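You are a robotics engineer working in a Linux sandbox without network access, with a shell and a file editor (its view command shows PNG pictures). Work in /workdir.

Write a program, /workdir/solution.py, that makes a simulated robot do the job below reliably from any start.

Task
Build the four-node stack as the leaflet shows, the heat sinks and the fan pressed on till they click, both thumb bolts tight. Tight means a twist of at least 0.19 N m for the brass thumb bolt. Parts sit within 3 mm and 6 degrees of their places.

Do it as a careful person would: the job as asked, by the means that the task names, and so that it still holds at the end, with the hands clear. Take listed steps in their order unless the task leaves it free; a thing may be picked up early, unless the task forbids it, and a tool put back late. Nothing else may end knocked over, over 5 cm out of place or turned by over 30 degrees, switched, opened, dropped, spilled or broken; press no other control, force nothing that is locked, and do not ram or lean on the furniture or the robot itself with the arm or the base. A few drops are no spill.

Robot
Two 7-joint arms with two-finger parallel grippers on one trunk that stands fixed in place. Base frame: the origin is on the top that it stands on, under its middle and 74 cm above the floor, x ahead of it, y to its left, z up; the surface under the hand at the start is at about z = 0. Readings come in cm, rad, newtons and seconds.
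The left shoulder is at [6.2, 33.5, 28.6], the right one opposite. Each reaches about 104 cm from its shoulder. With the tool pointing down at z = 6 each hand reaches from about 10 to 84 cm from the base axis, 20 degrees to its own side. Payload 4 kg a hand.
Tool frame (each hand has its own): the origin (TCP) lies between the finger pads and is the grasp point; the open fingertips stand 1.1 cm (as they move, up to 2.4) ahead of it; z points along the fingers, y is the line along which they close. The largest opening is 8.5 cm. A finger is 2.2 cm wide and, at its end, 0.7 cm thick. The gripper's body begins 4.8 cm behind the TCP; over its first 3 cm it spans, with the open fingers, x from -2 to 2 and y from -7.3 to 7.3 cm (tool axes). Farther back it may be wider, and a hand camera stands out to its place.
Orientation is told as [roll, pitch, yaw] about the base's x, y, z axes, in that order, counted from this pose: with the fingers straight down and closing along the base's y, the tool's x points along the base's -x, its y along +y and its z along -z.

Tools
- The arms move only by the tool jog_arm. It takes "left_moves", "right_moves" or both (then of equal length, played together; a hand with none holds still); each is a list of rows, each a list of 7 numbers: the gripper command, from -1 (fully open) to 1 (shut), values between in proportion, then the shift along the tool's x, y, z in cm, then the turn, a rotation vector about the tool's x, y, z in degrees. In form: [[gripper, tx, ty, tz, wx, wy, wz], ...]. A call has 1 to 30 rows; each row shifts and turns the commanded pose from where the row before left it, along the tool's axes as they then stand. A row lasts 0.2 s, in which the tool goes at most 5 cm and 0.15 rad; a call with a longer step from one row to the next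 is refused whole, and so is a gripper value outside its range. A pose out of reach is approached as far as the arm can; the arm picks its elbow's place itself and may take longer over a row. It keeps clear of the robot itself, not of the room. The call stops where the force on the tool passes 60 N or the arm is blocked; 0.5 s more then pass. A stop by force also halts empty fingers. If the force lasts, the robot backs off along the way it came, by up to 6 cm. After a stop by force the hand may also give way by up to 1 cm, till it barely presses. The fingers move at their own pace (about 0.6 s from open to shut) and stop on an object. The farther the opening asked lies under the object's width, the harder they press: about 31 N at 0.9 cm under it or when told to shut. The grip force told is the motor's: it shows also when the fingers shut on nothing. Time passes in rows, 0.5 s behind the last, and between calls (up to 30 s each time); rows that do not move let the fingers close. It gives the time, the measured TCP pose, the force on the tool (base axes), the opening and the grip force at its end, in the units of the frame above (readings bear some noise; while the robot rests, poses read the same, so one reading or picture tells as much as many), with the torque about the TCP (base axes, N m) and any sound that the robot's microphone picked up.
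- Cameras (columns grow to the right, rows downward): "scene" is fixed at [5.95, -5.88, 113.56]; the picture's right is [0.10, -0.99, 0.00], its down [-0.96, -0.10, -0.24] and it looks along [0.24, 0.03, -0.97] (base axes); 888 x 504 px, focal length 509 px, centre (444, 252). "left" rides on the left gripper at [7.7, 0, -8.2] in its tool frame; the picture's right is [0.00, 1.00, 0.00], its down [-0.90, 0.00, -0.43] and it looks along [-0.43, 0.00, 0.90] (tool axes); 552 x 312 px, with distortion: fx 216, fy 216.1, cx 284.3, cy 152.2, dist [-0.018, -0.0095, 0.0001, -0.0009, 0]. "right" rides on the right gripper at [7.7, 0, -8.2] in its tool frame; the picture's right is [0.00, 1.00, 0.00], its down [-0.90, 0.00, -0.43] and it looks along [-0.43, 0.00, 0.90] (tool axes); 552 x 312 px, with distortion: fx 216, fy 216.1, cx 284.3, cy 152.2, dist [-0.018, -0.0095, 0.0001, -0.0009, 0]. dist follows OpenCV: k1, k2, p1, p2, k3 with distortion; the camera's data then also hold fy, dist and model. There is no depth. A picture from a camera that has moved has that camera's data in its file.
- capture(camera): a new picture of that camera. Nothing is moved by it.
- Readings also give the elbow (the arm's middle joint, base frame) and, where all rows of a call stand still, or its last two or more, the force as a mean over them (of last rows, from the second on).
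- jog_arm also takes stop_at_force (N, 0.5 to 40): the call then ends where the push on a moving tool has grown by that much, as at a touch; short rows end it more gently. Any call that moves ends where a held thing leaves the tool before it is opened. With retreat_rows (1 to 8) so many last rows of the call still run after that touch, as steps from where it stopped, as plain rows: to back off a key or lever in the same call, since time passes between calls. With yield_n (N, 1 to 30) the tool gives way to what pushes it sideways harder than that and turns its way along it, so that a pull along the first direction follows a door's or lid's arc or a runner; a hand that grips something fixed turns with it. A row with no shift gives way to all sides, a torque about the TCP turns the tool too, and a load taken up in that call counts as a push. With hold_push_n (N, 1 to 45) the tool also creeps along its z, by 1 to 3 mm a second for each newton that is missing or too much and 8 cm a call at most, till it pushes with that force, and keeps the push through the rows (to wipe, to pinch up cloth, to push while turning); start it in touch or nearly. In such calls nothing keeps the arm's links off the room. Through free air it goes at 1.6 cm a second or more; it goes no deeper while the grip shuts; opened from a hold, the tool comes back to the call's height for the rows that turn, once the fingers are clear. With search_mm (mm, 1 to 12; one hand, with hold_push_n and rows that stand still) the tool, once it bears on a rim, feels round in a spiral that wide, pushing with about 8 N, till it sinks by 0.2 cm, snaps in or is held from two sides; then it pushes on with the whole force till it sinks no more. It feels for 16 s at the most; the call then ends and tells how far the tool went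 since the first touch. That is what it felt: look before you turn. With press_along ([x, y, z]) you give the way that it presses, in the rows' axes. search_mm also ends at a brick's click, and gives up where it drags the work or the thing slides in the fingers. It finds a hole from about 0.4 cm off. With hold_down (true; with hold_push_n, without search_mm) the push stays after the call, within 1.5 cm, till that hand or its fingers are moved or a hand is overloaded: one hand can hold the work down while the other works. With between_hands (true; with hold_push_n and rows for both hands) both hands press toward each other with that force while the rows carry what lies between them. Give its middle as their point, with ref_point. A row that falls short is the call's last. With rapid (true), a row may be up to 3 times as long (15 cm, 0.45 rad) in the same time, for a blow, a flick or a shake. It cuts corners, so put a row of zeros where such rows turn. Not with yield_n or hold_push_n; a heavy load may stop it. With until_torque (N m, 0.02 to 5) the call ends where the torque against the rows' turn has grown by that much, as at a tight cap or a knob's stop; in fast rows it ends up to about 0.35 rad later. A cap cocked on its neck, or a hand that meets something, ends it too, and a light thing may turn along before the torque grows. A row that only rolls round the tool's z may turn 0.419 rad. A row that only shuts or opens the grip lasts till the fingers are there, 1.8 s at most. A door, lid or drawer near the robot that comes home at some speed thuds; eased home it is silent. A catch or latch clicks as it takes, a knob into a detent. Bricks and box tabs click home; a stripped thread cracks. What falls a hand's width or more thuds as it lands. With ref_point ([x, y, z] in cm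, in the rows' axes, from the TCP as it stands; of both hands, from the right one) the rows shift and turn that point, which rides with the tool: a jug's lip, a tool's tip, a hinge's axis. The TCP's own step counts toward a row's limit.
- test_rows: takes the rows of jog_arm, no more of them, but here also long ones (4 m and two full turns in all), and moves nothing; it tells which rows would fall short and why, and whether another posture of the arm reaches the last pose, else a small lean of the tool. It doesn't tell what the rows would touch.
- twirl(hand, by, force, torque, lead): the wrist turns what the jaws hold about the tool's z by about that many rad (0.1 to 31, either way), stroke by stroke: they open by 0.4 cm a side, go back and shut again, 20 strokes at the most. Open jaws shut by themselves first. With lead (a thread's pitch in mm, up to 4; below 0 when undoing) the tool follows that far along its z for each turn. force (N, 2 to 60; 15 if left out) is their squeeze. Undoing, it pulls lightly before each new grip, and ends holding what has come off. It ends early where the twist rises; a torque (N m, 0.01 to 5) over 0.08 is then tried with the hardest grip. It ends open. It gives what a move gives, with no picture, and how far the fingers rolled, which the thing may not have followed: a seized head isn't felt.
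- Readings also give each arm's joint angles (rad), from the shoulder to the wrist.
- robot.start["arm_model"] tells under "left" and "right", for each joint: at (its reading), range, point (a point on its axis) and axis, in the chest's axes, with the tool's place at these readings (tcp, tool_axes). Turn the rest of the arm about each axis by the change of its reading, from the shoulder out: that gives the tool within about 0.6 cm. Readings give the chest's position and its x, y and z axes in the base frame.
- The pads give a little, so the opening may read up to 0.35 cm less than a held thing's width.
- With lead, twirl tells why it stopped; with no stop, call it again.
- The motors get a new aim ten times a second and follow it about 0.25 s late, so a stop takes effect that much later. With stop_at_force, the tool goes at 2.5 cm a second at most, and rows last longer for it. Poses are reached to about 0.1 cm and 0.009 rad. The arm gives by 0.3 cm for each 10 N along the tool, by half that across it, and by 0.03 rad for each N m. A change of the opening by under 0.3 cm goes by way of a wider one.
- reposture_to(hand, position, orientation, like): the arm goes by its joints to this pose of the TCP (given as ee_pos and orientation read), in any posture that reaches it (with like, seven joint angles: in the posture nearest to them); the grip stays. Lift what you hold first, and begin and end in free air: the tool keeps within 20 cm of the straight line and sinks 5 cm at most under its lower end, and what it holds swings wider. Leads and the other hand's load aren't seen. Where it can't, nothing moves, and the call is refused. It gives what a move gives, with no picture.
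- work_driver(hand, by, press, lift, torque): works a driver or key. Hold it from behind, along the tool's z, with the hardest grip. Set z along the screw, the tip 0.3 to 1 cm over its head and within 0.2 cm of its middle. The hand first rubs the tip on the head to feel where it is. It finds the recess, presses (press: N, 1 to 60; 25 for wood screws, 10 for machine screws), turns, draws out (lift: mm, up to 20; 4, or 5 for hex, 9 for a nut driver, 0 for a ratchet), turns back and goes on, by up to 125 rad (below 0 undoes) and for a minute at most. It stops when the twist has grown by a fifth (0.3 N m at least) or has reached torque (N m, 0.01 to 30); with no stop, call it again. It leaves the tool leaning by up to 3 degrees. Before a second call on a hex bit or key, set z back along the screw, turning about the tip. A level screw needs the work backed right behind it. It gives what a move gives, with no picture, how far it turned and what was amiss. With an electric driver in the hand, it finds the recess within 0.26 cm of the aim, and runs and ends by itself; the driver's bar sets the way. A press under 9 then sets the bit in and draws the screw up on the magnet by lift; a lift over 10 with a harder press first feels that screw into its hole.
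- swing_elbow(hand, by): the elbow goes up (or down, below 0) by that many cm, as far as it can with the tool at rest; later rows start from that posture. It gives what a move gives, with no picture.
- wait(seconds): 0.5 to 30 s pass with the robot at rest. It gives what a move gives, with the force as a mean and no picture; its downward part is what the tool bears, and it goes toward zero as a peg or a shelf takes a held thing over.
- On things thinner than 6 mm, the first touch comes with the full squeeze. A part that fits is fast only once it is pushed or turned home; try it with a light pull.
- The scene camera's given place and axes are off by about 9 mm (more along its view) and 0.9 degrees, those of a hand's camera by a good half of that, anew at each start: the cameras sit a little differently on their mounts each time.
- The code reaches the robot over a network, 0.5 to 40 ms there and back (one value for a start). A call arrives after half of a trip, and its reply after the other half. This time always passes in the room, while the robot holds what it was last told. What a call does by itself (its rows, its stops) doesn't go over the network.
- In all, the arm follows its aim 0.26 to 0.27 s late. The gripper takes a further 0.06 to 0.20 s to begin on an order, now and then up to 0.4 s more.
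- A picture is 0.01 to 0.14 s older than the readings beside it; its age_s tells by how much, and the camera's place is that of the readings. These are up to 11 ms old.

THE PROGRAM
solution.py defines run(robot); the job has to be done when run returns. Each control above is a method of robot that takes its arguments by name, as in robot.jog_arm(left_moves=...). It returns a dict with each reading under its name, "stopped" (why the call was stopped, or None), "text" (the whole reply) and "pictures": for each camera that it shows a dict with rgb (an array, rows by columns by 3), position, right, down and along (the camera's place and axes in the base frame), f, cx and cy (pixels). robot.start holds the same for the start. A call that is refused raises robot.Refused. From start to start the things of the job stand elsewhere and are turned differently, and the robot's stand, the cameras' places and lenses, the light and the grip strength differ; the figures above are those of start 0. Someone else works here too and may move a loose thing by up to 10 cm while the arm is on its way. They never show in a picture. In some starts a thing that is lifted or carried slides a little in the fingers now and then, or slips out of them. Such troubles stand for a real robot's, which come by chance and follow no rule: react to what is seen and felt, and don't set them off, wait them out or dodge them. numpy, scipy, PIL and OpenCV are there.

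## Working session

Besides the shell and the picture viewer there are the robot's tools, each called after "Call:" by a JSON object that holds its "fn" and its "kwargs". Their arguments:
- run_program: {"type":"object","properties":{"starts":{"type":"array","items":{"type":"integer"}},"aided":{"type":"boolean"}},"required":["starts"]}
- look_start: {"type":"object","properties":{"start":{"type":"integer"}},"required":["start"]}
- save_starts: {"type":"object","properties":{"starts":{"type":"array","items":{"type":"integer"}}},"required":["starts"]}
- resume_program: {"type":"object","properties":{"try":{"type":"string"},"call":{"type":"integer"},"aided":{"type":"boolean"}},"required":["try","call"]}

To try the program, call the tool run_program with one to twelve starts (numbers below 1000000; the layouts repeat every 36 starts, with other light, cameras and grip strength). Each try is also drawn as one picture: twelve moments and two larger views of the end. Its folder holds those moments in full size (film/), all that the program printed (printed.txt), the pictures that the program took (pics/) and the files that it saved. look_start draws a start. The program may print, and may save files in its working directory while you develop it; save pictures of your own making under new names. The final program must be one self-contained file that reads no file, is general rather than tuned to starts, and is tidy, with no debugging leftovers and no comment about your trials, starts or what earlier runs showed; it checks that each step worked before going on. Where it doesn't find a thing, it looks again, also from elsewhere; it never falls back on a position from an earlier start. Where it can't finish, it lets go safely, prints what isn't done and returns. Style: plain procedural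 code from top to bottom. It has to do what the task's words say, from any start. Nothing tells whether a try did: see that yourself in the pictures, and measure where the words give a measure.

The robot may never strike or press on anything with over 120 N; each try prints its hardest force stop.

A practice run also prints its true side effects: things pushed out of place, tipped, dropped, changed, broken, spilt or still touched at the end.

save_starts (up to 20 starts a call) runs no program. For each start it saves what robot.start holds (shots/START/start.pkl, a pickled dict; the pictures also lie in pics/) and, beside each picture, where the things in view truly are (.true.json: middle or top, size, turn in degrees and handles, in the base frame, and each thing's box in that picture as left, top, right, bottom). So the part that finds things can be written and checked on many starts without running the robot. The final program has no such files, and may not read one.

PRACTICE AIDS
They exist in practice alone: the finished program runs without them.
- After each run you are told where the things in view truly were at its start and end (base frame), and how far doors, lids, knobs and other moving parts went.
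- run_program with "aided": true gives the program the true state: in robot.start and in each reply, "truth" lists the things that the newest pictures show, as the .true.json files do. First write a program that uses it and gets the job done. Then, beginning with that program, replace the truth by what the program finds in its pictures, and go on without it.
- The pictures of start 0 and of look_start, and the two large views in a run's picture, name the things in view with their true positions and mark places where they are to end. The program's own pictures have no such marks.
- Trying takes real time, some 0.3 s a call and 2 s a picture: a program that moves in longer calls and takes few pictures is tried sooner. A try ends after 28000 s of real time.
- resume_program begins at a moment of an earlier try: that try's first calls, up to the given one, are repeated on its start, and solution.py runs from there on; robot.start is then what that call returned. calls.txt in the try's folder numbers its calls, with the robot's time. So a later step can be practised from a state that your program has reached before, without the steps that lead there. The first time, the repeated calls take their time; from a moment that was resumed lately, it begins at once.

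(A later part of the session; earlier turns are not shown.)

```bash
cd /workdir && wc -l src/*.py && cat src/00_head.py src/10_geometry.py src/20_models.py
```

```text
    23 src/00_head.py
   146 src/10_geometry.py
   155 src/20_models.py
   331 src/30_arm.py
   158 src/40_camera.py
    43 src/45_calibrate.py
   291 src/50_find.py
   318 src/55_search.py
   355 src/60_plan.py
   265 src/70_handle.py
   126 src/80_job.py
  2211 total
"""Builds the four-node stack: per deck a board, a drive and a heat sink, then roof, fan and bolts.

Lengths are in cm and poses are 4 x 4 matrices in the base frame. A part's own frame has x to
its right, y to its back and its origin in the middle of its underside.
"""
from itertools import product

import cv2
import numpy as np
from scipy.optimize import least_squares
from scipy.sparse.csgraph import dijkstra
from scipy.spatial.transform import Rotation

HANDS = ("left", "right")
TOOL_DOWN = np.diag([-1.0, 1.0, -1.0])

STATE = {}    # the robot, its latest reply and where the walls are
ARMS = {}     # per hand: kinematics, commanded pose, opening, camera mount and load
MODELS = {}   # per kind of thing: its shape and what it looks like
THINGS = []   # everything that has been found on the bench
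STACK = []    # the base and the parts seated on it so far
MISSES = []   # the tool poses of grasps and pushes that came to nothing
RANDOM = np.random.default_rng(0)


# ---------------------------------------------------------------- geometry

def turns(axis, angles):
    """Rotation matrices about the x (0), y (1) or z (2) axis."""
    angles = np.asarray(angles, float)
    i, j = (axis + 1) % 3, (axis + 2) % 3
    matrix = np.zeros(angles.shape + (3, 3))
    matrix[..., axis, axis] = 1
    matrix[..., i, i] = matrix[..., j, j] = np.cos(angles)
    matrix[..., j, i] = np.sin(angles)
    matrix[..., i, j] = -np.sin(angles)
    return matrix


def pose_of(position, rotation):
    pose = np.eye(4)
    pose[:3, :3] = rotation
    pose[:3, 3] = position
    return pose


def shift(x, y, z):
    return pose_of([x, y, z], np.eye(3))


def turn(axis, degrees):
    return pose_of([0, 0, 0], turns(axis, np.radians(degrees)))


def nudge(step):
    """The pose for a shift and a rotation vector."""
    return pose_of(step[:3], Rotation.from_rotvec(step[3:]).as_matrix())


def inverse(pose):
    return np.linalg.inv(pose)


def apply(pose, points):
    return np.asarray(points, float) @ pose[:3, :3].T + pose[:3, 3]


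def unit(vectors):
    return vectors / np.maximum(np.linalg.norm(vectors, axis=-1, keepdims=True), 1e-9)


def step_between(first, second):
    """Shift and rotation vector from one pose to another, in the axes of the first."""
    change = inverse(first) @ second
    return np.r_[change[:3, 3], Rotation.from_matrix(change[:3, :3]).as_rotvec()]


def distance(first, second):
    return np.linalg.norm(first[:3, 3] - second[:3, 3])


def alike(poses, pose, apart, degrees):
    """Which of the poses lie within a distance and an angle of another."""
    poses = np.reshape(poses, (-1, 4, 4))
    near = np.linalg.norm(poses[:, :3, 3] - pose[:3, 3], axis=1) < apart
    return near & ((poses[:, :3, :3] * pose[:3, :3]).sum(axis=(1, 2)) >= 1 + 2 * np.cos(np.radians(degrees)))


def solids_of(boxes, pose=np.eye(4), radius=0.0):
    """Boxes (low corner, high corner) as solids: rows of centre, axes, half sizes and rounding."""
    boxes = np.array(boxes, float)
    solids = np.zeros((len(boxes), 16))
    solids[:, :3] = apply(pose, (boxes[:, :3] + boxes[:, 3:6]) / 2)
    solids[:, 3:12] = pose[:3, :3].ravel()
    solids[:, 12:15] = (boxes[:, 3:6] - boxes[:, :3]) / 2
    solids[:, 15] = radius
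    return solids


def axes_of(solids):
    return solids[..., 3:12].reshape(solids.shape[:-1] + (3, 3))


def placed(solids, poses):
    """One copy of the solids for each pose."""
    poses = np.reshape(poses, (-1, 4, 4))
    copies = np.repeat(solids[None], len(poses), axis=0)
    copies[..., :3] = solids[:, :3] @ poses[:, :3, :3].transpose(0, 2, 1) + poses[:, None, :3, 3]
    copies[..., 3:12] = (poses[:, None, :3, :3] @ axes_of(solids)).reshape(len(poses), len(solids), 9)
    return copies


def extents(solids):
    return np.einsum("...ij,...j->...i", abs(axes_of(solids)), solids[..., 12:15]) + solids[..., 15:]


def gaps(first, second):
    """Lower bound of the gap within each pair of solids, by separating axes."""
    back = axes_of(first).transpose(0, 2, 1)
    rotation = back @ axes_of(second)
    size = abs(rotation)
    offset = np.einsum("nij,nj->ni", back, second[:, :3] - first[:, :3])
    a, b = first[:, 12:15], second[:, 12:15]
    faces_a = abs(offset) - a - np.einsum("nij,nj->ni", size, b)
    faces_b = abs(np.einsum("ni,nij->nj", offset, rotation)) - b - np.einsum("ni,nij->nj", a, size)
    p, q = [1, 2, 0], [2, 0, 1]
    across = abs(offset[:, q, None] * rotation[:, p] - offset[:, p, None] * rotation[:, q])
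    across -= a[:, p, None] * size[:, q] + a[:, q, None] * size[:, p]
    across -= b[:, None, p] * size[:, :, q] + b[:, None, q] * size[:, :, p]
    across = np.where(size < 0.999, across / np.sqrt(np.maximum(1 - size ** 2, 1e-3)), -99)
    gap = np.maximum(np.maximum(faces_a, faces_b).max(axis=1), across.max(axis=(1, 2)))
    return gap - first[:, 15] - second[:, 15]


def clearance(groups, obstacles, enough=3.0):
    """For each group of solids, its smallest gap to the obstacles, up to `enough`."""
    result = np.full(len(groups), float(enough))
    if not len(groups) or not len(obstacles):
        return result
    reach, size = extents(groups) + enough, extents(obstacles)
    low, high = groups[..., :3] - reach, groups[..., :3] + reach
    near = ((obstacles[:, :3] + size > low.min(axis=(0, 1))) & (obstacles[:, :3] - size < high.max(axis=(0, 1))))
    obstacles, size = obstacles[near.all(axis=1)], size[near.all(axis=1)]
    for first in range(0, len(groups), 100):
        part = slice(first, first + 100)
        close = True
        for axis in range(3):
            close = close & (high[part, :, None, axis] > obstacles[:, axis] - size[:, axis])
            close = close & (low[part, :, None, axis] < obstacles[:, axis] + size[:, axis])
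        group, solid, obstacle = np.nonzero(close)
        np.minimum.at(result, first + group, gaps(groups[first + group, solid], obstacles[obstacle]))
    return result


def ray_depths(origins, directions, solids):
    """Where each ray enters each solid, in lengths of its direction; infinite if it misses."""
    axes = axes_of(solids)
    enter, leave = -np.inf, np.inf
    for k in range(3):
        start = np.reshape(origins, (-1, 3)) @ axes[:, :, k].T - (solids[:, :3] * axes[:, :, k]).sum(axis=1)
        rate = directions @ axes[:, :, k].T + 1e-12
        half = (solids[:, 12 + k] + solids[:, 15] - 0.004) / abs(rate)
        enter, leave = np.maximum(enter, -start / rate - half), np.minimum(leave, -start / rate + half)
    return np.where((leave > enter) & (leave > 0), enter, np.inf)


def hidden(points, eyes, solids):
    """Whether a solid stands between each point and the eye."""
    return (ray_depths(points, eyes - points, solids) < 1).any(axis=1)


# ---------------------------------------------------------------- what the things look like

# Per paint: hue and its tolerance in degrees, least and most saturation.
HUES = {"blue": (220, 25, 0.25, 1.2), "green": (125, 45, 0.2, 1.2), "yellow": (48, 11, 0.38, 1.2),
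        "red": (3, 14, 0.5, 1.2), "pink": (350, 18, 0.2, 0.62), "wood": (34, 11, 0.3, 0.8),
        "brass": (40, 13, 0.58, 1.2)}
PAINTS = (*HUES, "black", "white", "grey", "print", "metal", "label", "air")
DECKS = ("blue deck", "green deck", "yellow deck", "red deck")
ORDER = [kind for deck in DECKS for kind in (deck, "board", "drive", "heat sink")] + ["roof", "fan", "bolt", "bolt"]
SMALL_PARTS = ("heat sink", "drive")
BOLT_HOLES = ((-5.25, 4.45), (5.25, -4.45))
RACK_SLOTS = (-6, -2, 2, 6)
BASE_HEIGHT, DECK_HEIGHT, FIN_PITCH = 1.4, 2.8, 0.345
ROD_LENGTH, KNOB_BOTTOM, KNOB_TOP, KNOB_WIDTH = 12.8, 13.25, 14.5, 2.4
HOLDER_FLOOR, THREAD_LENGTH, THREAD_PITCH = 0.5, 0.5, 0.1


def block(x, y, length, width, bottom, top, paint="air"):
    return [[x - length / 2, y - width / 2, bottom, x + length / 2, y + width / 2, top, PAINTS.index(paint)]]


def carve(blocks):
    """The boxes that remain when each block of air is cut out of the blocks listed before it."""
    boxes = []
    for new in np.array(blocks, float):
        if PAINTS[int(new[6])] != "air":
            boxes.append(new)
            continue
        whole, boxes = boxes, []
        for box in whole:
            if (np.minimum(box[3:6], new[3:6]) - np.maximum(box[:3], new[:3]) < 1e-6).any():
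                boxes.append(box)
                continue
            for side in range(6):
                if (new[side] - box[side]) * (1 if side < 3 else -1) > 1e-6:
                    boxes.append(box.copy())
                    boxes[-1][(side + 3) % 6] = box[side] = new[side]
    return np.array(boxes)


def paint_at(boxes, points):
    """The paint of the last box that holds each point; -1 outside of all."""
    inside = ((points[:, None] > boxes[:, :3]) & (points[:, None] < boxes[:, 3:6])).all(axis=2)
    return np.where(inside.any(axis=1), boxes[::-1, 6][inside[:, ::-1].argmax(axis=1)], -1)


def spaced(low, high, spacing):
    count = max(round((high - low) / spacing), 1)
    return low + (np.arange(count) + 0.49) * (high - low) / count


def box_edges(boxes, spacing):
    """Points and directions on the outer edges of the boxes and on the borders between their paints."""
    edges = []
    for box in boxes:
        for along, a, b in ((0, 1, 2), (1, 2, 0), (2, 0, 1)):
            places = spaced(box[along], box[along + 3], spacing)
            for side_a, side_b in ((a, b), (a + 3, b), (a, b + 3), (a + 3, b + 3)):
                points = np.zeros((len(places), 7))
                points[:, along], points[:, a], points[:, b], points[:, 3 + along] = places, box[side_a], box[side_b], 1
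                around = np.array([paint_at(boxes, points[:, :3] + 0.02 * (i * np.eye(3)[a] + j * np.eye(3)[b]))
                                   for i in (-1, 1) for j in (-1, 1)])
                filled = (around >= 0).sum(axis=0)
                mixed = ((around >= 0) & (around != around.max(axis=0))).any(axis=0)
                edges.append(points[((filled == 1) | (mixed & (filled < 4))) & (box[along + 3] - box[along] > 0.45)])
    return np.vstack(edges)


def box_faces(boxes, spacing):
    """Points just outside the faces of the boxes, each with its paint."""
    faces = []
    for box in boxes[boxes[:, 6] <= PAINTS.index("print")]:
        for side in range(6):
            lines = [spaced(box[k], box[k + 3], spacing) for k in range(3)]
            lines[side % 3] = [box[side] + (0.02 if side > 2 else -0.02)]
            points = np.array(np.meshgrid(*lines, box[6])).reshape(4, -1).T
            if np.delete(box[3:6] - box[:3], side % 3).min() > 0.35:
                faces.append(points[paint_at(boxes, points[:, :3]) < 0])
    return np.vstack(faces)


def ring(x, y, z, radius):
    angles = spaced(0, 2 * np.pi, min(0.3 / radius, 0.8))
    return np.array([[x + radius * np.cos(a), y + radius * np.sin(a), z, -np.sin(a), np.cos(a), 0, 0] for a in angles])


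def outline(radius, bottom, top):
    """The two sides of an upright cylinder, which depend on where it is seen from."""
    return np.array([[0, 0, z, 0, 0, 1, side] for z in spaced(bottom, top, 0.35) for side in (-radius, radius)])


def add_model(kind, blocks, period, curves=(), square=True):
    """Registers a kind of thing; it looks the same every `period` degrees about its upright axis."""
    boxes = carve(blocks)
    bounds = np.r_[boxes[:, :3].min(axis=0), boxes[:, 3:6].max(axis=0)]
    spacing = 0.12 * np.sqrt((bounds[3:5] - bounds[:2]).max())
    edges = list(curves) + [box_edges(boxes, spacing)] * square
    MODELS[kind] = {"solids": solids_of(boxes), "hull": solids_of([bounds]), "period": period,
                    "edges": RANDOM.permutation(np.vstack(edges)),
                    "faces": RANDOM.permutation(box_faces(boxes, 2 * spacing))}


def corner_posts(height, paint):
    posts = [block(side * x, y, 1.5, 1.5, 0.3, height, paint) for x, y in BOLT_HOLES for side in (-1, 1)]
    return sum(posts + [block(x, y, 0.9, 0.9, 0.3, height) for x, y in BOLT_HOLES], [])


def corner_pins(height, paint):
    return block(-5.25, -4.45, 0.8, 0.8, height, height + 0.6, paint) + block(5.25, 4.45, 0.5, 0.5, height, height + 0.6, paint)


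def build_part_models():
    add_model("base", block(0, 0, 14, 12.8, 0, BASE_HEIGHT, "grey") + corner_pins(BASE_HEIGHT, "grey"), 360,
              [ring(x, y, BASE_HEIGHT, 0.33) for x, y in BOLT_HOLES])
    for kind in DECKS:
        paint = kind.split()[0]
        blocks = block(0, 0, 12, 10.4, 0, 0.3, paint) + corner_posts(DECK_HEIGHT, paint) + corner_pins(DECK_HEIGHT, paint)
        blocks += block(0, 3.9, 7.8, 1.8, 0.3, 1.2, paint) + block(0, 3.9, 7.15, 1.25, 0.3, 1.2)
        add_model(kind, sum((block(x, -1.7, 0.8, 3.2, 0, 0.3) for x in (-2.4, -0.8, 0.8)), blocks), 360)
    blocks = block(0, 0, 8.5, 5.6, 0, 0.16, "green") + block(-0.95, 2.4, 4.9, 0.5, 0.16, 0.4, "label")
    blocks += block(-1.2, 0, 3.34, 2.74, 0.16, 0.58, "label") + block(-1.2, 0, 2.92, 2.32, 0.16, 0.58)
    for part in ((-1.2, 0, 2.4, 1.8, 0.16, 0.34), (3.4, -1.82, 1.9, 1.46, 0.16, 1.66), (3.4, -0.03, 1.9, 1.45, 0.16, 1.66),
                 (3.4, 1.86, 1.9, 1.58, 0.16, 1.51), (-2.8, -2.45, 0.78, 0.63, 0.16, 0.42), (-1.2, -2.45, 0.78, 0.63, 0.16, 0.42)):
        blocks += block(*part, "metal")
    add_model("board", blocks, 360, [ring(x, y, 0.16, 0.17) for x in (-3.85, 1.95) for y in (-2.4, 2.4)])
    blocks = block(0, 0, 7, 1.1, 0, 2.2, "metal") + block(0, 0, 4.4, 1.1, 0.6, 1.62, "black")
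    add_model("drive", blocks, 180)
    add_model("heat sink", block(0, 0, 2.8, 2.2, 0, 1.3, "black"), 180)
    fins = MODELS["heat sink"]["edges"]
    fins[:, :2] *= 1 - fins[:, 2:3] * [0.015, 0.045]
    blocks = block(0, 0, 12, 10.4, 0, 0.3, "white") + corner_posts(1.0, "white") + block(0, 0, 5.68, 5.68, 0.3, 1.1, "white")
    add_model("roof", blocks + block(0, 0, 5.15, 5.15, 0.3, 1.1) + block(0, 0, 4.2, 4.2, 0, 0.3), 360)
    add_model("fan", block(0, 0, 5, 5, 0, 2, "black"), 90, [ring(0, 0, 2, 0.97)])
    blocks = block(0, 0, 0.36, 0.36, 0, KNOB_BOTTOM, "metal") + block(0, 0, 1.68, 1.68, KNOB_BOTTOM, KNOB_TOP, "brass")
    add_model("bolt", blocks, 30, [ring(0, 0, KNOB_TOP, 1.22), ring(0, 0, KNOB_BOTTOM, 1.22),
                                   outline(1.22, KNOB_BOTTOM, KNOB_TOP), outline(0.27, 0, ROD_LENGTH)], square=False)
    MODELS["bolt"]["hull"] = solids_of(block(0, 0, 0.6, 0.6, 0, KNOB_BOTTOM) + block(0, 0, 2.4, 2.4, KNOB_BOTTOM, KNOB_TOP))
    for kind, half, y, z, paint in (("base", 1.6, -5.7, BASE_HEIGHT, "print"), ("roof", 1.6, -4.25, 0.3, "print"),
                                    ("drive", 3.2, 0, 2.2, "grey")):
        stripe = [[x, y, z + 0.02, PAINTS.index(paint)] for x in np.linspace(-half, half, 12)]
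        MODELS[kind]["faces"] = np.vstack([stripe, MODELS[kind]["faces"]])
    label = np.linalg.norm(MODELS["fan"]["faces"][:, :3] - [0, 0, 2], axis=1) < 0.95
    MODELS["fan"]["faces"][label, 3] = PAINTS.index("white")


def build_fixture_models():
    ridges = [block(0, y, 16, 1.2, 0.6, 1.6, "pink") for y in (-8.8, -3.4, 3.4, 8.8)]
    add_model("mat", sum(ridges, block(0, 0, 16, 21.5, 0, 0.6, "pink")), 180)
    slots = [block(0, y, 7.25, 1.35, 0.5, 1.3) for y in RACK_SLOTS]
    add_model("rack", sum(slots, block(0, 0, 8.8, 15.6, 0, 1.3, "wood")), 180)
    add_model("holder", block(0, 0, 9, 3.6, 0, 4.45, "grey"), 180)
    add_model("leaflet", block(0.1, 0, 0.2, 42, 0, 30, "print"), 360)
    add_model("clutter", block(0, 0, 3, 3, 0, 4, "grey"), 90)
```

```bash
cd /workdir && cat src/30_arm.py src/40_camera.py
```

```text
# ---------------------------------------------------------------- the arms

def call(name, **arguments):
    """Runs a control of the robot and keeps its readings."""
    STATE["reply"] = getattr(STATE["robot"], name)(**arguments)
    return STATE["reply"]


def reading(hand, name):
    return np.array(STATE["reply"][f"{hand}_{name}"], float)


def stopped_by(cause):
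    return cause in (STATE["reply"].get("stopped") or "")


def tool_pose(hand):
    rotation = Rotation.from_euler("xyz", reading(hand, "orientation")).as_matrix()
    return pose_of(reading(hand, "ee_pos"), rotation @ TOOL_DOWN)


def other(hand):
    return HANDS[hand == "left"]


def learn_arm(hand):
    """Turns the given arm model back to its zero posture, in which the arm points straight up."""
    start = STATE["robot"].start
    model = start["arm_model"][hand]
    points, axes = np.array(model["point"] + [model["tcp"]]), unit(np.array(model["axis"]))
    tool = np.array(model["tool_axes"]).T
    for i in range(6, -1, -1):
        back = Rotation.from_rotvec(-axes[i] * model["at"][i]).as_matrix()
        points[i + 1:] = points[i] + (points[i + 1:] - points[i]) @ back.T
        axes[i + 1:] = axes[i + 1:] @ back.T
        tool = back @ tool
    ARMS[hand] = {"points": points + start["chest position"], "signs": np.sign(axes.sum(axis=1)),
                  "tool": np.round(tool), "limits": np.array(model["range"])[:, 1], "aim": tool_pose(hand),
                  "grip": -1.0, "load": None, "mount": np.eye(4), "offsets": []}


def link_poses(hand, joints):
    """Poses of the seven links and of the tool, for each row of joint angles."""
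    arm = ARMS[hand]
    angles = np.reshape(joints, (-1, 7)) * arm["signs"]
    poses = np.tile(np.eye(4), (len(angles), 8, 1, 1))
    rotation, position = np.eye(3), arm["points"][0]
    for i in range(7):
        rotation = rotation @ turns(1 if i % 2 else 2, angles[:, i])
        poses[:, i, :3, :3], poses[:, i, :3, 3] = rotation, position
        position = position + rotation @ (arm["points"][i + 1] - arm["points"][i])
    poses[:, 7, :3, :3], poses[:, 7, :3, 3] = rotation @ arm["tool"], position
    return poses


def solve_joints(hand, poses, swing):
    """Joint angles for each tool pose with the third joint at `swing`, and whether they are usable."""
    arm = ARMS[hand]
    points, poses = arm["points"], np.reshape(poses, (-1, 4, 4))
    upper, fore = points[3, 2] - points[1, 2], points[5, 2] - points[3, 2]
    out, back = points[2, 1] - points[0, 1], points[5, 1] - points[2, 1]
    wrist = poses[:, :3, 3] - poses[:, :3, 2] * (points[7, 2] - points[5, 2]) - [*points[0, :2], points[1, 2]]
    third = np.full(len(poses), float(swing))
    a, b = 2 * upper * fore, 2 * out * fore * np.sin(swing)
    rest = (wrist ** 2).sum(axis=1) - upper ** 2 - fore ** 2 - out ** 2 - back ** 2 - 2 * out * back * np.cos(swing)
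    fourth = np.arctan2(b, a) + np.arccos(np.clip(rest / np.hypot(a, b), -1, 1))
    local = np.c_[fore * np.sin(fourth), back + 0 * fourth, fore * np.cos(fourth)] @ turns(2, swing).T + [0, out, upper]
    ahead = np.sqrt(np.maximum(wrist[:, 0] ** 2 + wrist[:, 1] ** 2 - local[:, 1] ** 2, 0))
    first = np.arctan2(wrist[:, 1], wrist[:, 0]) - np.arctan2(local[:, 1], ahead)
    second = np.arctan2(ahead, wrist[:, 2]) - np.arctan2(local[:, 0], local[:, 2])
    forearm = turns(2, first) @ turns(1, second) @ turns(2, third) @ turns(1, fourth)
    bend = forearm.transpose(0, 2, 1) @ poses[:, :3, :3] @ arm["tool"].T
    side = np.where(abs(np.arctan2(bend[:, 1, 2], bend[:, 0, 2])) < 2.3, 1, -1)
    joints = np.c_[first, second, third, fourth, np.arctan2(side * bend[:, 1, 2], side * bend[:, 0, 2]),
                   side * np.arccos(np.clip(bend[:, 2, 2], -1, 1)),
                   np.arctan2(side * bend[:, 2, 1], -side * bend[:, 2, 0])] * arm["signs"]
    usable = (abs(joints) < arm["limits"] - [0.3, 0.2, 0.2, 0.05, 0.2, 0.06, 0.15]).all(axis=1)
    return joints, usable & (fourth > 0.35) & (ahead > 8) & (abs(joints[:, 5]) > 0.2)


def finger_reach(opening):
    """How far the fingertips stand ahead of the TCP at this opening."""
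    return np.sqrt(5.75 ** 2 - (opening / 2 - 0.55) ** 2) - 3.32


def finger_solids(narrow, wide):
    """The room that the two fingers take between two openings, in the tool frame."""
    tip = max(finger_reach(narrow), finger_reach(wide))
    boxes = [[-1.1, narrow / 2, tip - 1.4, 1.1, wide / 2 + 0.8, tip],
             [-1.1, narrow / 2, tip - 3.7, 1.1, wide / 2 + 1.05, tip - 1.4]]
    return np.vstack([solids_of(boxes), solids_of(boxes, turn(2, 180))])


def bar(start, end, half):
    """A link of a finger between two pivots (y, z), `half` cm thick to either side."""
    dy, dz = np.subtract(end, start)
    pose = shift(0, *start) @ turn(0, np.degrees(np.arctan2(dz, dy)))
    return solids_of([[0.3 - half, -0.3, -0.4, half - 0.3, np.hypot(dy, dz) + 0.3, 0.4]], pose, 0.35)


def gripper_solids(opening):
    """The palm and the links that carry the fingers, in the tool frame."""
    tip, side, crank = finger_reach(opening), opening / 2, 0.7 - 0.095 * opening
    knuckle = (3.06 + 3.17 * np.cos(crank), 3.17 * np.sin(crank) - 8.35)
    heel, root = (side + 2.57, tip - 5.1), (side + 0.75, tip - 4.45)
    links = np.vstack([bar((3.06, -8.35), knuckle, 1.45), bar(knuckle, heel, 1.45), bar(heel, root, 1.45),
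                       bar((1.32, -7.75), root, 2)])
    return np.vstack([links, placed(links, turn(2, 180))[0], solids_of([[-2.1, -4.3, -10.5, 2.1, 4.3, -6.3]])])


def hand_solids(opening):
    """The gripper without its fingers, with cameras and wrist, in the tool frame."""
    boxes = [[-5.8, -2, -12, -3, 2, -8.3], [6.4, -2.1, -11.5, 10, 2.1, -8.0], [3, -1, -12.6, 7, 1, -10.2],
             [3, -4.6, -17, 7.7, 4.6, -13.6]]
    return np.vstack([gripper_solids(opening), solids_of(boxes), solids_of([[0, 0, -31, 0, 0, -11.5]], radius=3.9)])


def link_solids(poses):
    """Upper arm, elbow, forearm and wrist as capsules, for each set of link poses."""
    capsules = ((2, [0, 0, -3, 0, 0, 21], 5.5), (3, [0, -3, 0, 0, 3, 0], 4.8),
                (4, [0, 0, -21, 0, 0, 6], 4.8), (5, [0, -2.5, 0, 0, 2.5, 0], 3.9))
    return np.hstack([placed(solids_of([box], radius=radius), poses[:, link]) for link, box, radius in capsules])


def robot_solids(hand, with_other=True):
    """What this arm has to avoid of the robot: the columns, the mast and the other arm."""
    solids = [solids_of([[-10, -4.5, 0, 5, 4.5, 13]]), solids_of([[-9, 0, 0, -1, 0, 100]], radius=2.5)]
    for arm in ARMS.values():
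        x, y, top = *arm["points"][0, :2], arm["points"][1, 2]
        solids += [solids_of([[x, y, 0, x, y, top]], radius=4.8), solids_of([[x, y, top - 4, x, y, top]], radius=7)]
    if with_other:
        poses = link_poses(other(hand), reading(other(hand), "joint angles"))
        tool = np.vstack([hand_solids(8.5), finger_solids(0, 8.5)])
        solids += [link_solids(poses)[0], placed(tool, poses[:, 7])[0]]
    solids = np.vstack(solids)
    solids[:, 15] += 1.0
    return solids


def wall_solids():
    """The two walls, and the room that other jobs may take farther along the bench."""
    side, back = STATE["side wall"], STATE["back wall"]
    return solids_of([[-60, side - 30, -9, 120, side, 150], [back, -150, -9, back + 30, 150, 150],
                      [44, side + 100, -9, 120, 150, 30], [16, side + 100, -9, 120, 150, 12]])


def bench_solids(top=0.0):
    return solids_of([[-9, -150, -9, 120, 150, top]])


def thing_solids(things, shape="hull"):
    return np.vstack([np.zeros((0, 16))] + [placed(MODELS[t["kind"]][shape], t["pose"])[0] for t in things])


def standing(*apart):
    """The things that no hand holds, apart from those named."""
    apart += tuple(arm["load"] for arm in ARMS.values())
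    return [thing for thing in THINGS if not any(thing is one for one in apart)]


def travel_clearance(hand, joints, with_other=True):
    """The free space around the arm, its hand and its load, for each row of joint angles."""
    load, opening = ARMS[hand]["load"], float(reading(hand, "opening"))
    tool = [hand_solids(opening), finger_solids(opening, opening)]
    if load:
        tool.append(placed(MODELS[load["kind"]]["hull"], load["in hand"])[0])
    poses = link_poses(hand, joints)
    links = link_solids(poses)
    links[..., 15] += 0.5
    room = np.vstack([wall_solids(), bench_solids(), thing_solids(standing()), robot_solids(hand, with_other)])
    return clearance(np.hstack([links, placed(np.vstack(tool), poses[:, 7])]), room)


def postures(hand, *lines):
    """For lists of tool poses, postures that reach all of a line with the links clear, and which exist."""
    room = np.vstack([wall_solids(), robot_solids(hand, False),
                      thing_solids([thing for thing in THINGS if "leaflet" in thing["kind"]])])
    lines = np.reshape(lines, (len(lines), -1, 4, 4))
    best, found = np.zeros(lines.shape[:2] + (7,)), np.zeros(lines.shape[1], bool)
    for swing in (0, 0.3, -0.3, 0.6, -0.6):
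        wanted = np.flatnonzero(~found)
        joints, usable = map(np.array, zip(*[solve_joints(hand, poses[wanted], swing) for poses in lines]))
        good = usable.all(axis=0) & (abs(joints - joints[0]).max(axis=(0, 2)) < 0.9)
        for row in joints:
            good[good] = clearance(link_solids(link_poses(hand, row[good])), room) > 1.2
        best[:, wanted[good]] = joints[:, good]
        found[wanted[good]] = True
    return best, found


def sweep(hand, start, end):
    """Postures along a move by the joints, about 2 cm apart at the hand."""
    ends = link_poses(hand, [start, end])[:, 7]
    count = 3 + int(distance(*ends) / 2 + abs(end - start).max() * 7)
    return np.linspace(start, end, count)


def find_route(hand, start, goal, spare, margin):
    """The shortest chain of joint moves, through raised and `spare` random postures, that keeps a margin; or None."""
    ends = link_poses(hand, [start, goal])[:, 7]
    nodes = [start, goal]
    for joints, pose in zip((start, goal), ends):
        raised = [shift(0, 0, rise) @ pose for rise in (3, 7, 12, 18, 26)]
        raised += [pose @ shift(0, 0, -back) for back in (6, 14)]
        for _ in range(spare):
            away = shift(*RANDOM.uniform([-18, -18, 0], [12, 18, 28]))
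            raised.append(away @ pose @ nudge(np.r_[0, 0, 0, RANDOM.normal(0, [0.2, 0.2, 0.7])]))
        found, usable = solve_joints(hand, raised, joints[2] * ARMS[hand]["signs"][2])
        nodes += list(found[usable])
    nodes += [np.r_[node[:6], roll] for node in nodes[:16] for roll in (start[6], goal[6])]
    nodes = np.array(nodes)
    free = travel_clearance(hand, nodes)
    keep = np.r_[True, True, free[2:] > min(1.5, free[:2].min())]
    nodes, free = nodes[keep], np.minimum(free[keep] - 0.25, margin)
    change = abs(nodes[:, None] - nodes)
    cost = change.max(axis=2) + 0.3 * change[..., :6].sum(axis=2) + 0.3
    checked = set()
    for _ in range(60 + 10 * spare):
        before = dijkstra(cost, indices=0, return_predecessors=True)[1]
        if before[1] < 0:
            break
        route = [1]
        while route[0]:
            route.insert(0, before[route[0]])
        for a, b in zip(route, route[1:]):
            if (a, b) not in checked:
                checked.add((a, b))
                path = sweep(hand, nodes[a], nodes[b])
                steps = np.arange(len(path))
                needed = np.minimum(np.minimum(free[a] + 0.1 * steps, free[b] + 0.1 * steps[::-1]), margin)
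                if (travel_clearance(hand, path) < needed).any():
                    cost[a, b] = cost[b, a] = np.inf
                    break
        else:
            return nodes[route]
    return None


def reposture(hand, start, end):
    """One move by the joints, in halves where the tool would stray from a straight line; tells whether it arrived."""
    path = link_poses(hand, sweep(hand, start, end))[:, 7]
    points = path[:, :3, 3]
    bulge = np.linalg.norm(points - np.linspace(points[0], points[-1], len(points)), axis=1).max()
    if bulge < 10 and points[:, 2].min() > points[[0, -1], 2].min() - 3:
        orientation = Rotation.from_matrix(path[-1, :3, :3] @ TOOL_DOWN).as_euler("xyz")
        try:
            reply = call("reposture_to", hand=hand, position=points[-1].tolist(), orientation=orientation.tolist(),
                         like=end.tolist())
            arrived = not reply["stopped"] and distance(tool_pose(hand), path[-1]) < 1
            ARMS[hand]["aim"] = path[-1] if arrived else tool_pose(hand)
            return arrived
        except STATE["robot"].Refused:
            if abs(end - start).max() < 0.15:
                return move_line(hand, path[-1])
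    return reposture(hand, start, (start + end) / 2) and reposture(hand, (start + end) / 2, end)


def follow_route(hand, goal):
    """Moves the arm to a posture around everything known; tells whether it got there."""
    for spare, margin in ((0, 1.8), (12, 1.8), (12, 0.9), (40, 0.3)):
        start = reading(hand, "joint angles")
        if abs(goal - start).max() < 0.01:
            return True
        route = find_route(hand, start, goal, spare, margin)
        if route is None:
            continue
        for last, onward in zip(route, route[1:]):
            if not reposture(hand, last, onward):
                break
        else:
            return True
        if load_lost(hand):
            break
        if stopped_by("force") or stopped_by("blocked"):
            reposture(hand, reading(hand, "joint angles"), last)
            break
    return False


def parked(hand):
    return tool_pose(hand)[2, 3] > 55


def park(hand):
    """Folds an arm up above its own column, turned away from the work as far as the wall allows."""
    if parked(hand):
        return
    outward = 1 if hand == "left" else -1
    roll = reading(hand, "joint angles")[6]
    options = np.array([[outward * bearing * ARMS[hand]["signs"][0], -0.25, 0, 1.05, 0, 1.9, last]
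                        for last in (roll, 0) for bearing in (0.3, 0, -0.2)])
    follow_route(hand, options[np.argmax(travel_clearance(hand, options))])


def travel(hand, goal):
    park(other(hand))
    return follow_route(hand, goal)


def jog(hand, rows, **options):
    rows = [[ARMS[hand]["grip"], *map(float, row)] for row in rows]
    return call("jog_arm", **{f"{hand}_moves": rows}, **options)


def move_line(hand, goal, pace=2.0, **options):
    """Moves the tool straight to a pose, `pace` cm a row; tells whether it went all the way."""
    arm = ARMS[hand]
    start, step = arm["aim"], step_between(arm["aim"], goal)
    count = int(np.clip(np.ceil(max(np.linalg.norm(step[:3]), 25 * np.linalg.norm(step[3:])) / pace), 1, 30))
    rows = [np.r_[Rotation.from_rotvec(-step[3:] * i / count).apply(step[:3]), np.degrees(step[3:])] / count
            for i in range(count)]
    reply = jog(hand, rows, **options)
    short = bool(reply["stopped"]) or "out of reach" in reply["text"]
    done = step_between(start, tool_pose(hand))[:3] @ step[:3] / max(step[:3] @ step[:3], 1e-9)
    arm["aim"] = start @ nudge(step * np.clip(done, 0, 1)) if short else goal
    if "now the measured one" in reply["text"]:
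        arm["aim"] = tool_pose(hand)
    return not short


def set_opening(hand, opening):
    ARMS[hand]["grip"] = float(np.clip(1 - opening / 4.25, -1, 1))
    jog(hand, np.zeros((1, 6)))
    return float(reading(hand, "opening"))


def load_lost(hand):
    """Whether fingers that should hold a thing are closer together than any part is wide."""
    return bool(ARMS[hand]["load"]) and reading(hand, "opening") < 0.7


# ---------------------------------------------------------------- pictures

def make_view(hand, picture):
    """A hand camera's picture with its geometry and the pixels that the robot does not cover."""
    given = pose_of(picture["position"], Rotation.from_matrix(
        np.array([picture["right"], picture["down"], picture["along"]]).T).as_matrix())
    offsets = ARMS[hand]["offsets"]
    offsets.append(step_between(given, tool_pose(hand)))
    view = {"hand": hand, "rgb": np.array(picture["rgb"], np.uint8), "given": given,
            "tool": given @ nudge(np.mean(offsets, axis=0)), "opening": float(reading(hand, "opening")),
            "focal": np.array([picture["f"], picture.get("fy", picture["f"])]),
            "centre": np.array([picture["cx"], picture["cy"]]) - 0.5,
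            "lens": np.array(picture.get("dist", np.zeros(5)), float), "robot": robot_solids(hand)}
    return view


def camera_pose(view):
    return view["given"] @ ARMS[view["hand"]]["mount"]


def to_pixels(view, local):
    """Pixels of points given in the camera's frame; far outside the picture for those it can't see."""
    depth = np.maximum(local[..., 2], 1e-3)
    x, y = local[..., 0] / depth, local[..., 1] / depth
    k1, k2, p1, p2, k3 = view["lens"]
    square = np.minimum(x * x + y * y, 2.6)
    scale = 1 + square * (k1 + square * (k2 + square * k3)) + 2 * np.clip(p1 * y + p2 * x, -0.01, 0.01)
    return np.stack([x * scale + p2 * square, y * scale + p1 * square], axis=-1) * view["focal"] + view["centre"]


def project(view, points):
    return to_pixels(view, apply(inverse(camera_pose(view)), points))


def to_rays(view, pixels):
    """Directions of pixels in the camera's frame."""
    flat = ((np.reshape(pixels, (-1, 2)) - view["centre"]) / view["focal"]).reshape(-1, 1, 2)
    return unit(np.c_[cv2.undistortPoints(flat, np.eye(3), view["lens"])[:, 0], np.ones(len(flat))])


def sample(image, pixels, method=cv2.INTER_LINEAR):
    """The image's values at a table of pixels; zero outside of it."""
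    return cv2.remap(image, np.clip(pixels, -9, 9999).astype(np.float32), None, method)


def open_pixels(view):
    """1 where the picture shows the bench and not the gripper, an arm or a leaflet."""
    if "open" not in view:
        height, width = view["rgb"].shape[:2]
        grid = np.dstack(np.meshgrid(np.arange(1, width, 3), np.arange(1, height, 3)))
        camera = camera_pose(view)
        gripper = np.vstack([finger_solids(view["opening"], view["opening"]), gripper_solids(view["opening"])])
        robot = view["robot"].copy()
        robot[:, 15] = np.maximum(robot[:, 15] - 1.8, 0)
        solids = np.vstack([placed(gripper, view["tool"])[0], robot])
        rays = to_rays(view, grid) @ camera[:3, :3].T
        covered = np.isfinite(ray_depths(camera[:3, 3], rays, solids)).any(axis=1)
        for thing in THINGS:
            if "leaflet" in thing["kind"]:
                depth = ray_depths(camera[:3, 3], rays, thing_solids([thing])).min(axis=1)
                covered |= np.isfinite(depth) & (camera[2, 3] + np.minimum(depth, 999) * rays[:, 2] > 2.5)
        mask = cv2.resize((~covered).reshape(grid.shape[:2]).astype(np.uint8), (width, height),
                          interpolation=cv2.INTER_NEAREST)
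        view["open"] = cv2.erode(mask, np.ones((5, 5)), borderType=cv2.BORDER_CONSTANT, borderValue=0)
    return view["open"]


def take_view(hand):
    """Lets the arm settle and takes a picture."""
    call("wait", seconds=0.5)
    view, load = make_view(hand, STATE["robot"].capture(camera=hand)["pictures"][hand]), ARMS[hand]["load"]
    if load:
        load["pose"] = view["tool"] @ load["in hand"]
    return view


def look_at(hand, point, ranges, unlike=(), slant=0.35, facing=(0, 0, 1)):
    """Takes a picture of a point from one of the ranges, `slant` rad off a direction and unlike the views named."""
    camera = inverse(nudge(np.mean(ARMS[hand]["offsets"], axis=0)))
    poses, cost = [], []
    for rank, reach in enumerate(ranges):
        spot = apply(camera, unit(np.array([0, -0.2, 1])) * reach)
        for yaw in range(0, 360, 20):
            for pitch, roll in ((0, 0), (18, 0), (-15, 0), (0, 18), (0, -18), (35, 0), (-30, 0), (15, 32), (15, -32),
                                (50, 0), (-50, 0)):
                rotation = (turn(2, yaw) @ turn(1, pitch) @ turn(0, roll))[:3, :3] @ TOOL_DOWN
                poses.append(pose_of(point - rotation @ spot, rotation))
                cost.append(0.5 * rank + 0.01 * np.hypot(pitch, roll))
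    poses = np.array(poses)
    joints, found = postures(hand, poses)
    joints, cameras, cost = joints[0, found], poses[found] @ camera, np.array(cost)[found]
    sights = unit(cameras[:, :3, 3] - point)
    cost += 3 * abs(np.arccos(np.clip(sights @ facing, -1, 1)) - slant) + 0.6 * abs(joints - reading(hand, "joint angles")).max(axis=1)
    for view in unlike:
        earlier = camera_pose(view)
        cost += 8 * np.maximum(0.55 - np.linalg.norm(sights - unit(earlier[:3, 3] - point), axis=1), 0)
        cost += 1.2 * np.maximum(cameras[:, :3, 0] @ earlier[:3, 0], 0)
    screens = np.vstack([thing_solids(standing()), robot_solids(hand, False)])
    screens = screens[screens[:, 2] + extents(screens)[:, 2] > point[2] + 3]
    for corner in ([2, 0, 1], [-2, 0, 1], [0, 2, 1], [0, -2, 1]):
        cost += hidden(np.tile(point + corner, (len(cost), 1)), cameras[:, :3, 3], screens)
    order = np.argsort(cost)
    for first in range(0, len(order), 40):
        batch = joints[order[first:first + 40]]
        for goal in batch[travel_clearance(hand, batch, False) > 1.8][:2]:
            if travel(hand, goal):
                view, load = take_view(hand), ARMS[hand]["load"]
                view["robot"] = np.vstack([view["robot"], thing_solids([load] if load else [])])
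                return view
            if load_lost(hand):
                return None
    return None


def wall_foot(views, axis, lines, along):
    """Of lines across the bench, listed from the wall inward, the one where the wall's warm colour ends."""
    points = np.zeros((len(lines), len(along), 3))
    points[..., axis], points[..., 1 - axis] = lines[:, None], along
    falls, weights = np.zeros(len(lines) - 8), np.zeros(len(lines) - 8)
    for view in views:
        pixels = project(view, points)
        colour = sample(view["rgb"].astype(np.float32), pixels)
        warmth = (colour[..., 0] - colour[..., 2]) / (colour.sum(axis=2) + 20)
        seen = sample(open_pixels(view), pixels, cv2.INTER_NEAREST) > 0
        seen = seen[:-8] & seen[8:]
        falls += (np.clip(warmth[:-8] - warmth[8:], -0.12, 0.12) * seen).sum(axis=1)
        weights += seen.sum(axis=1)
    fall = np.convolve(falls / (weights + 0.2 * len(along)), np.hanning(11) / 5, "same")
    first = np.argmax(fall > 0.6 * fall.max())
    return lines[4 + first + np.argmax(fall[first:first + 10])]


def find_walls(views):
    """The bench stands in a corner: finds the wall to its right and the one behind it."""
    side = wall_foot(views, 1, np.arange(-115, ARMS["right"]["points"][0, 1] - 5, 0.25), np.arange(10, 65, 0.5))
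    STATE["side wall"] = side
    STATE["back wall"] = wall_foot(views, 0, np.arange(95, 60, -0.25), side + np.arange(1, 18, 0.25))


def survey(spots):
    """Pictures of the given spots of the bench, each from two sides, by the arm that stands better to it."""
    views = []
    for hand in HANDS[::-1]:
        mine = [np.array([x, y, 0.0]) for x, y, hands in spots if hand in hands]
        first = [look_at(hand, spot, (31, 37, 44)) for spot in mine]
        second = [look_at(hand, spot, (31, 37, 44), [view] if view else [])
                  for spot, view in zip(mine[::-1], first[::-1])]
        views += [view for view in first + second if view]
    return views


def bench_spots(scatter=0.0):
    """Spots that cover the work place, each moved at random by up to `scatter`, with the hand that looks at it."""
    spots = ((60, 12, "right"), (40, 14, "right"), (17, 16, "right"), (36, 38, "right"),
             (22, 48, "left"), (18, 68, "left"), (40, 66, "left"), (57, 74, "left"))
    return [(*[x, STATE["side wall"] + y] + RANDOM.uniform(-scatter, scatter, 2), hand) for x, y, hand in spots]
```

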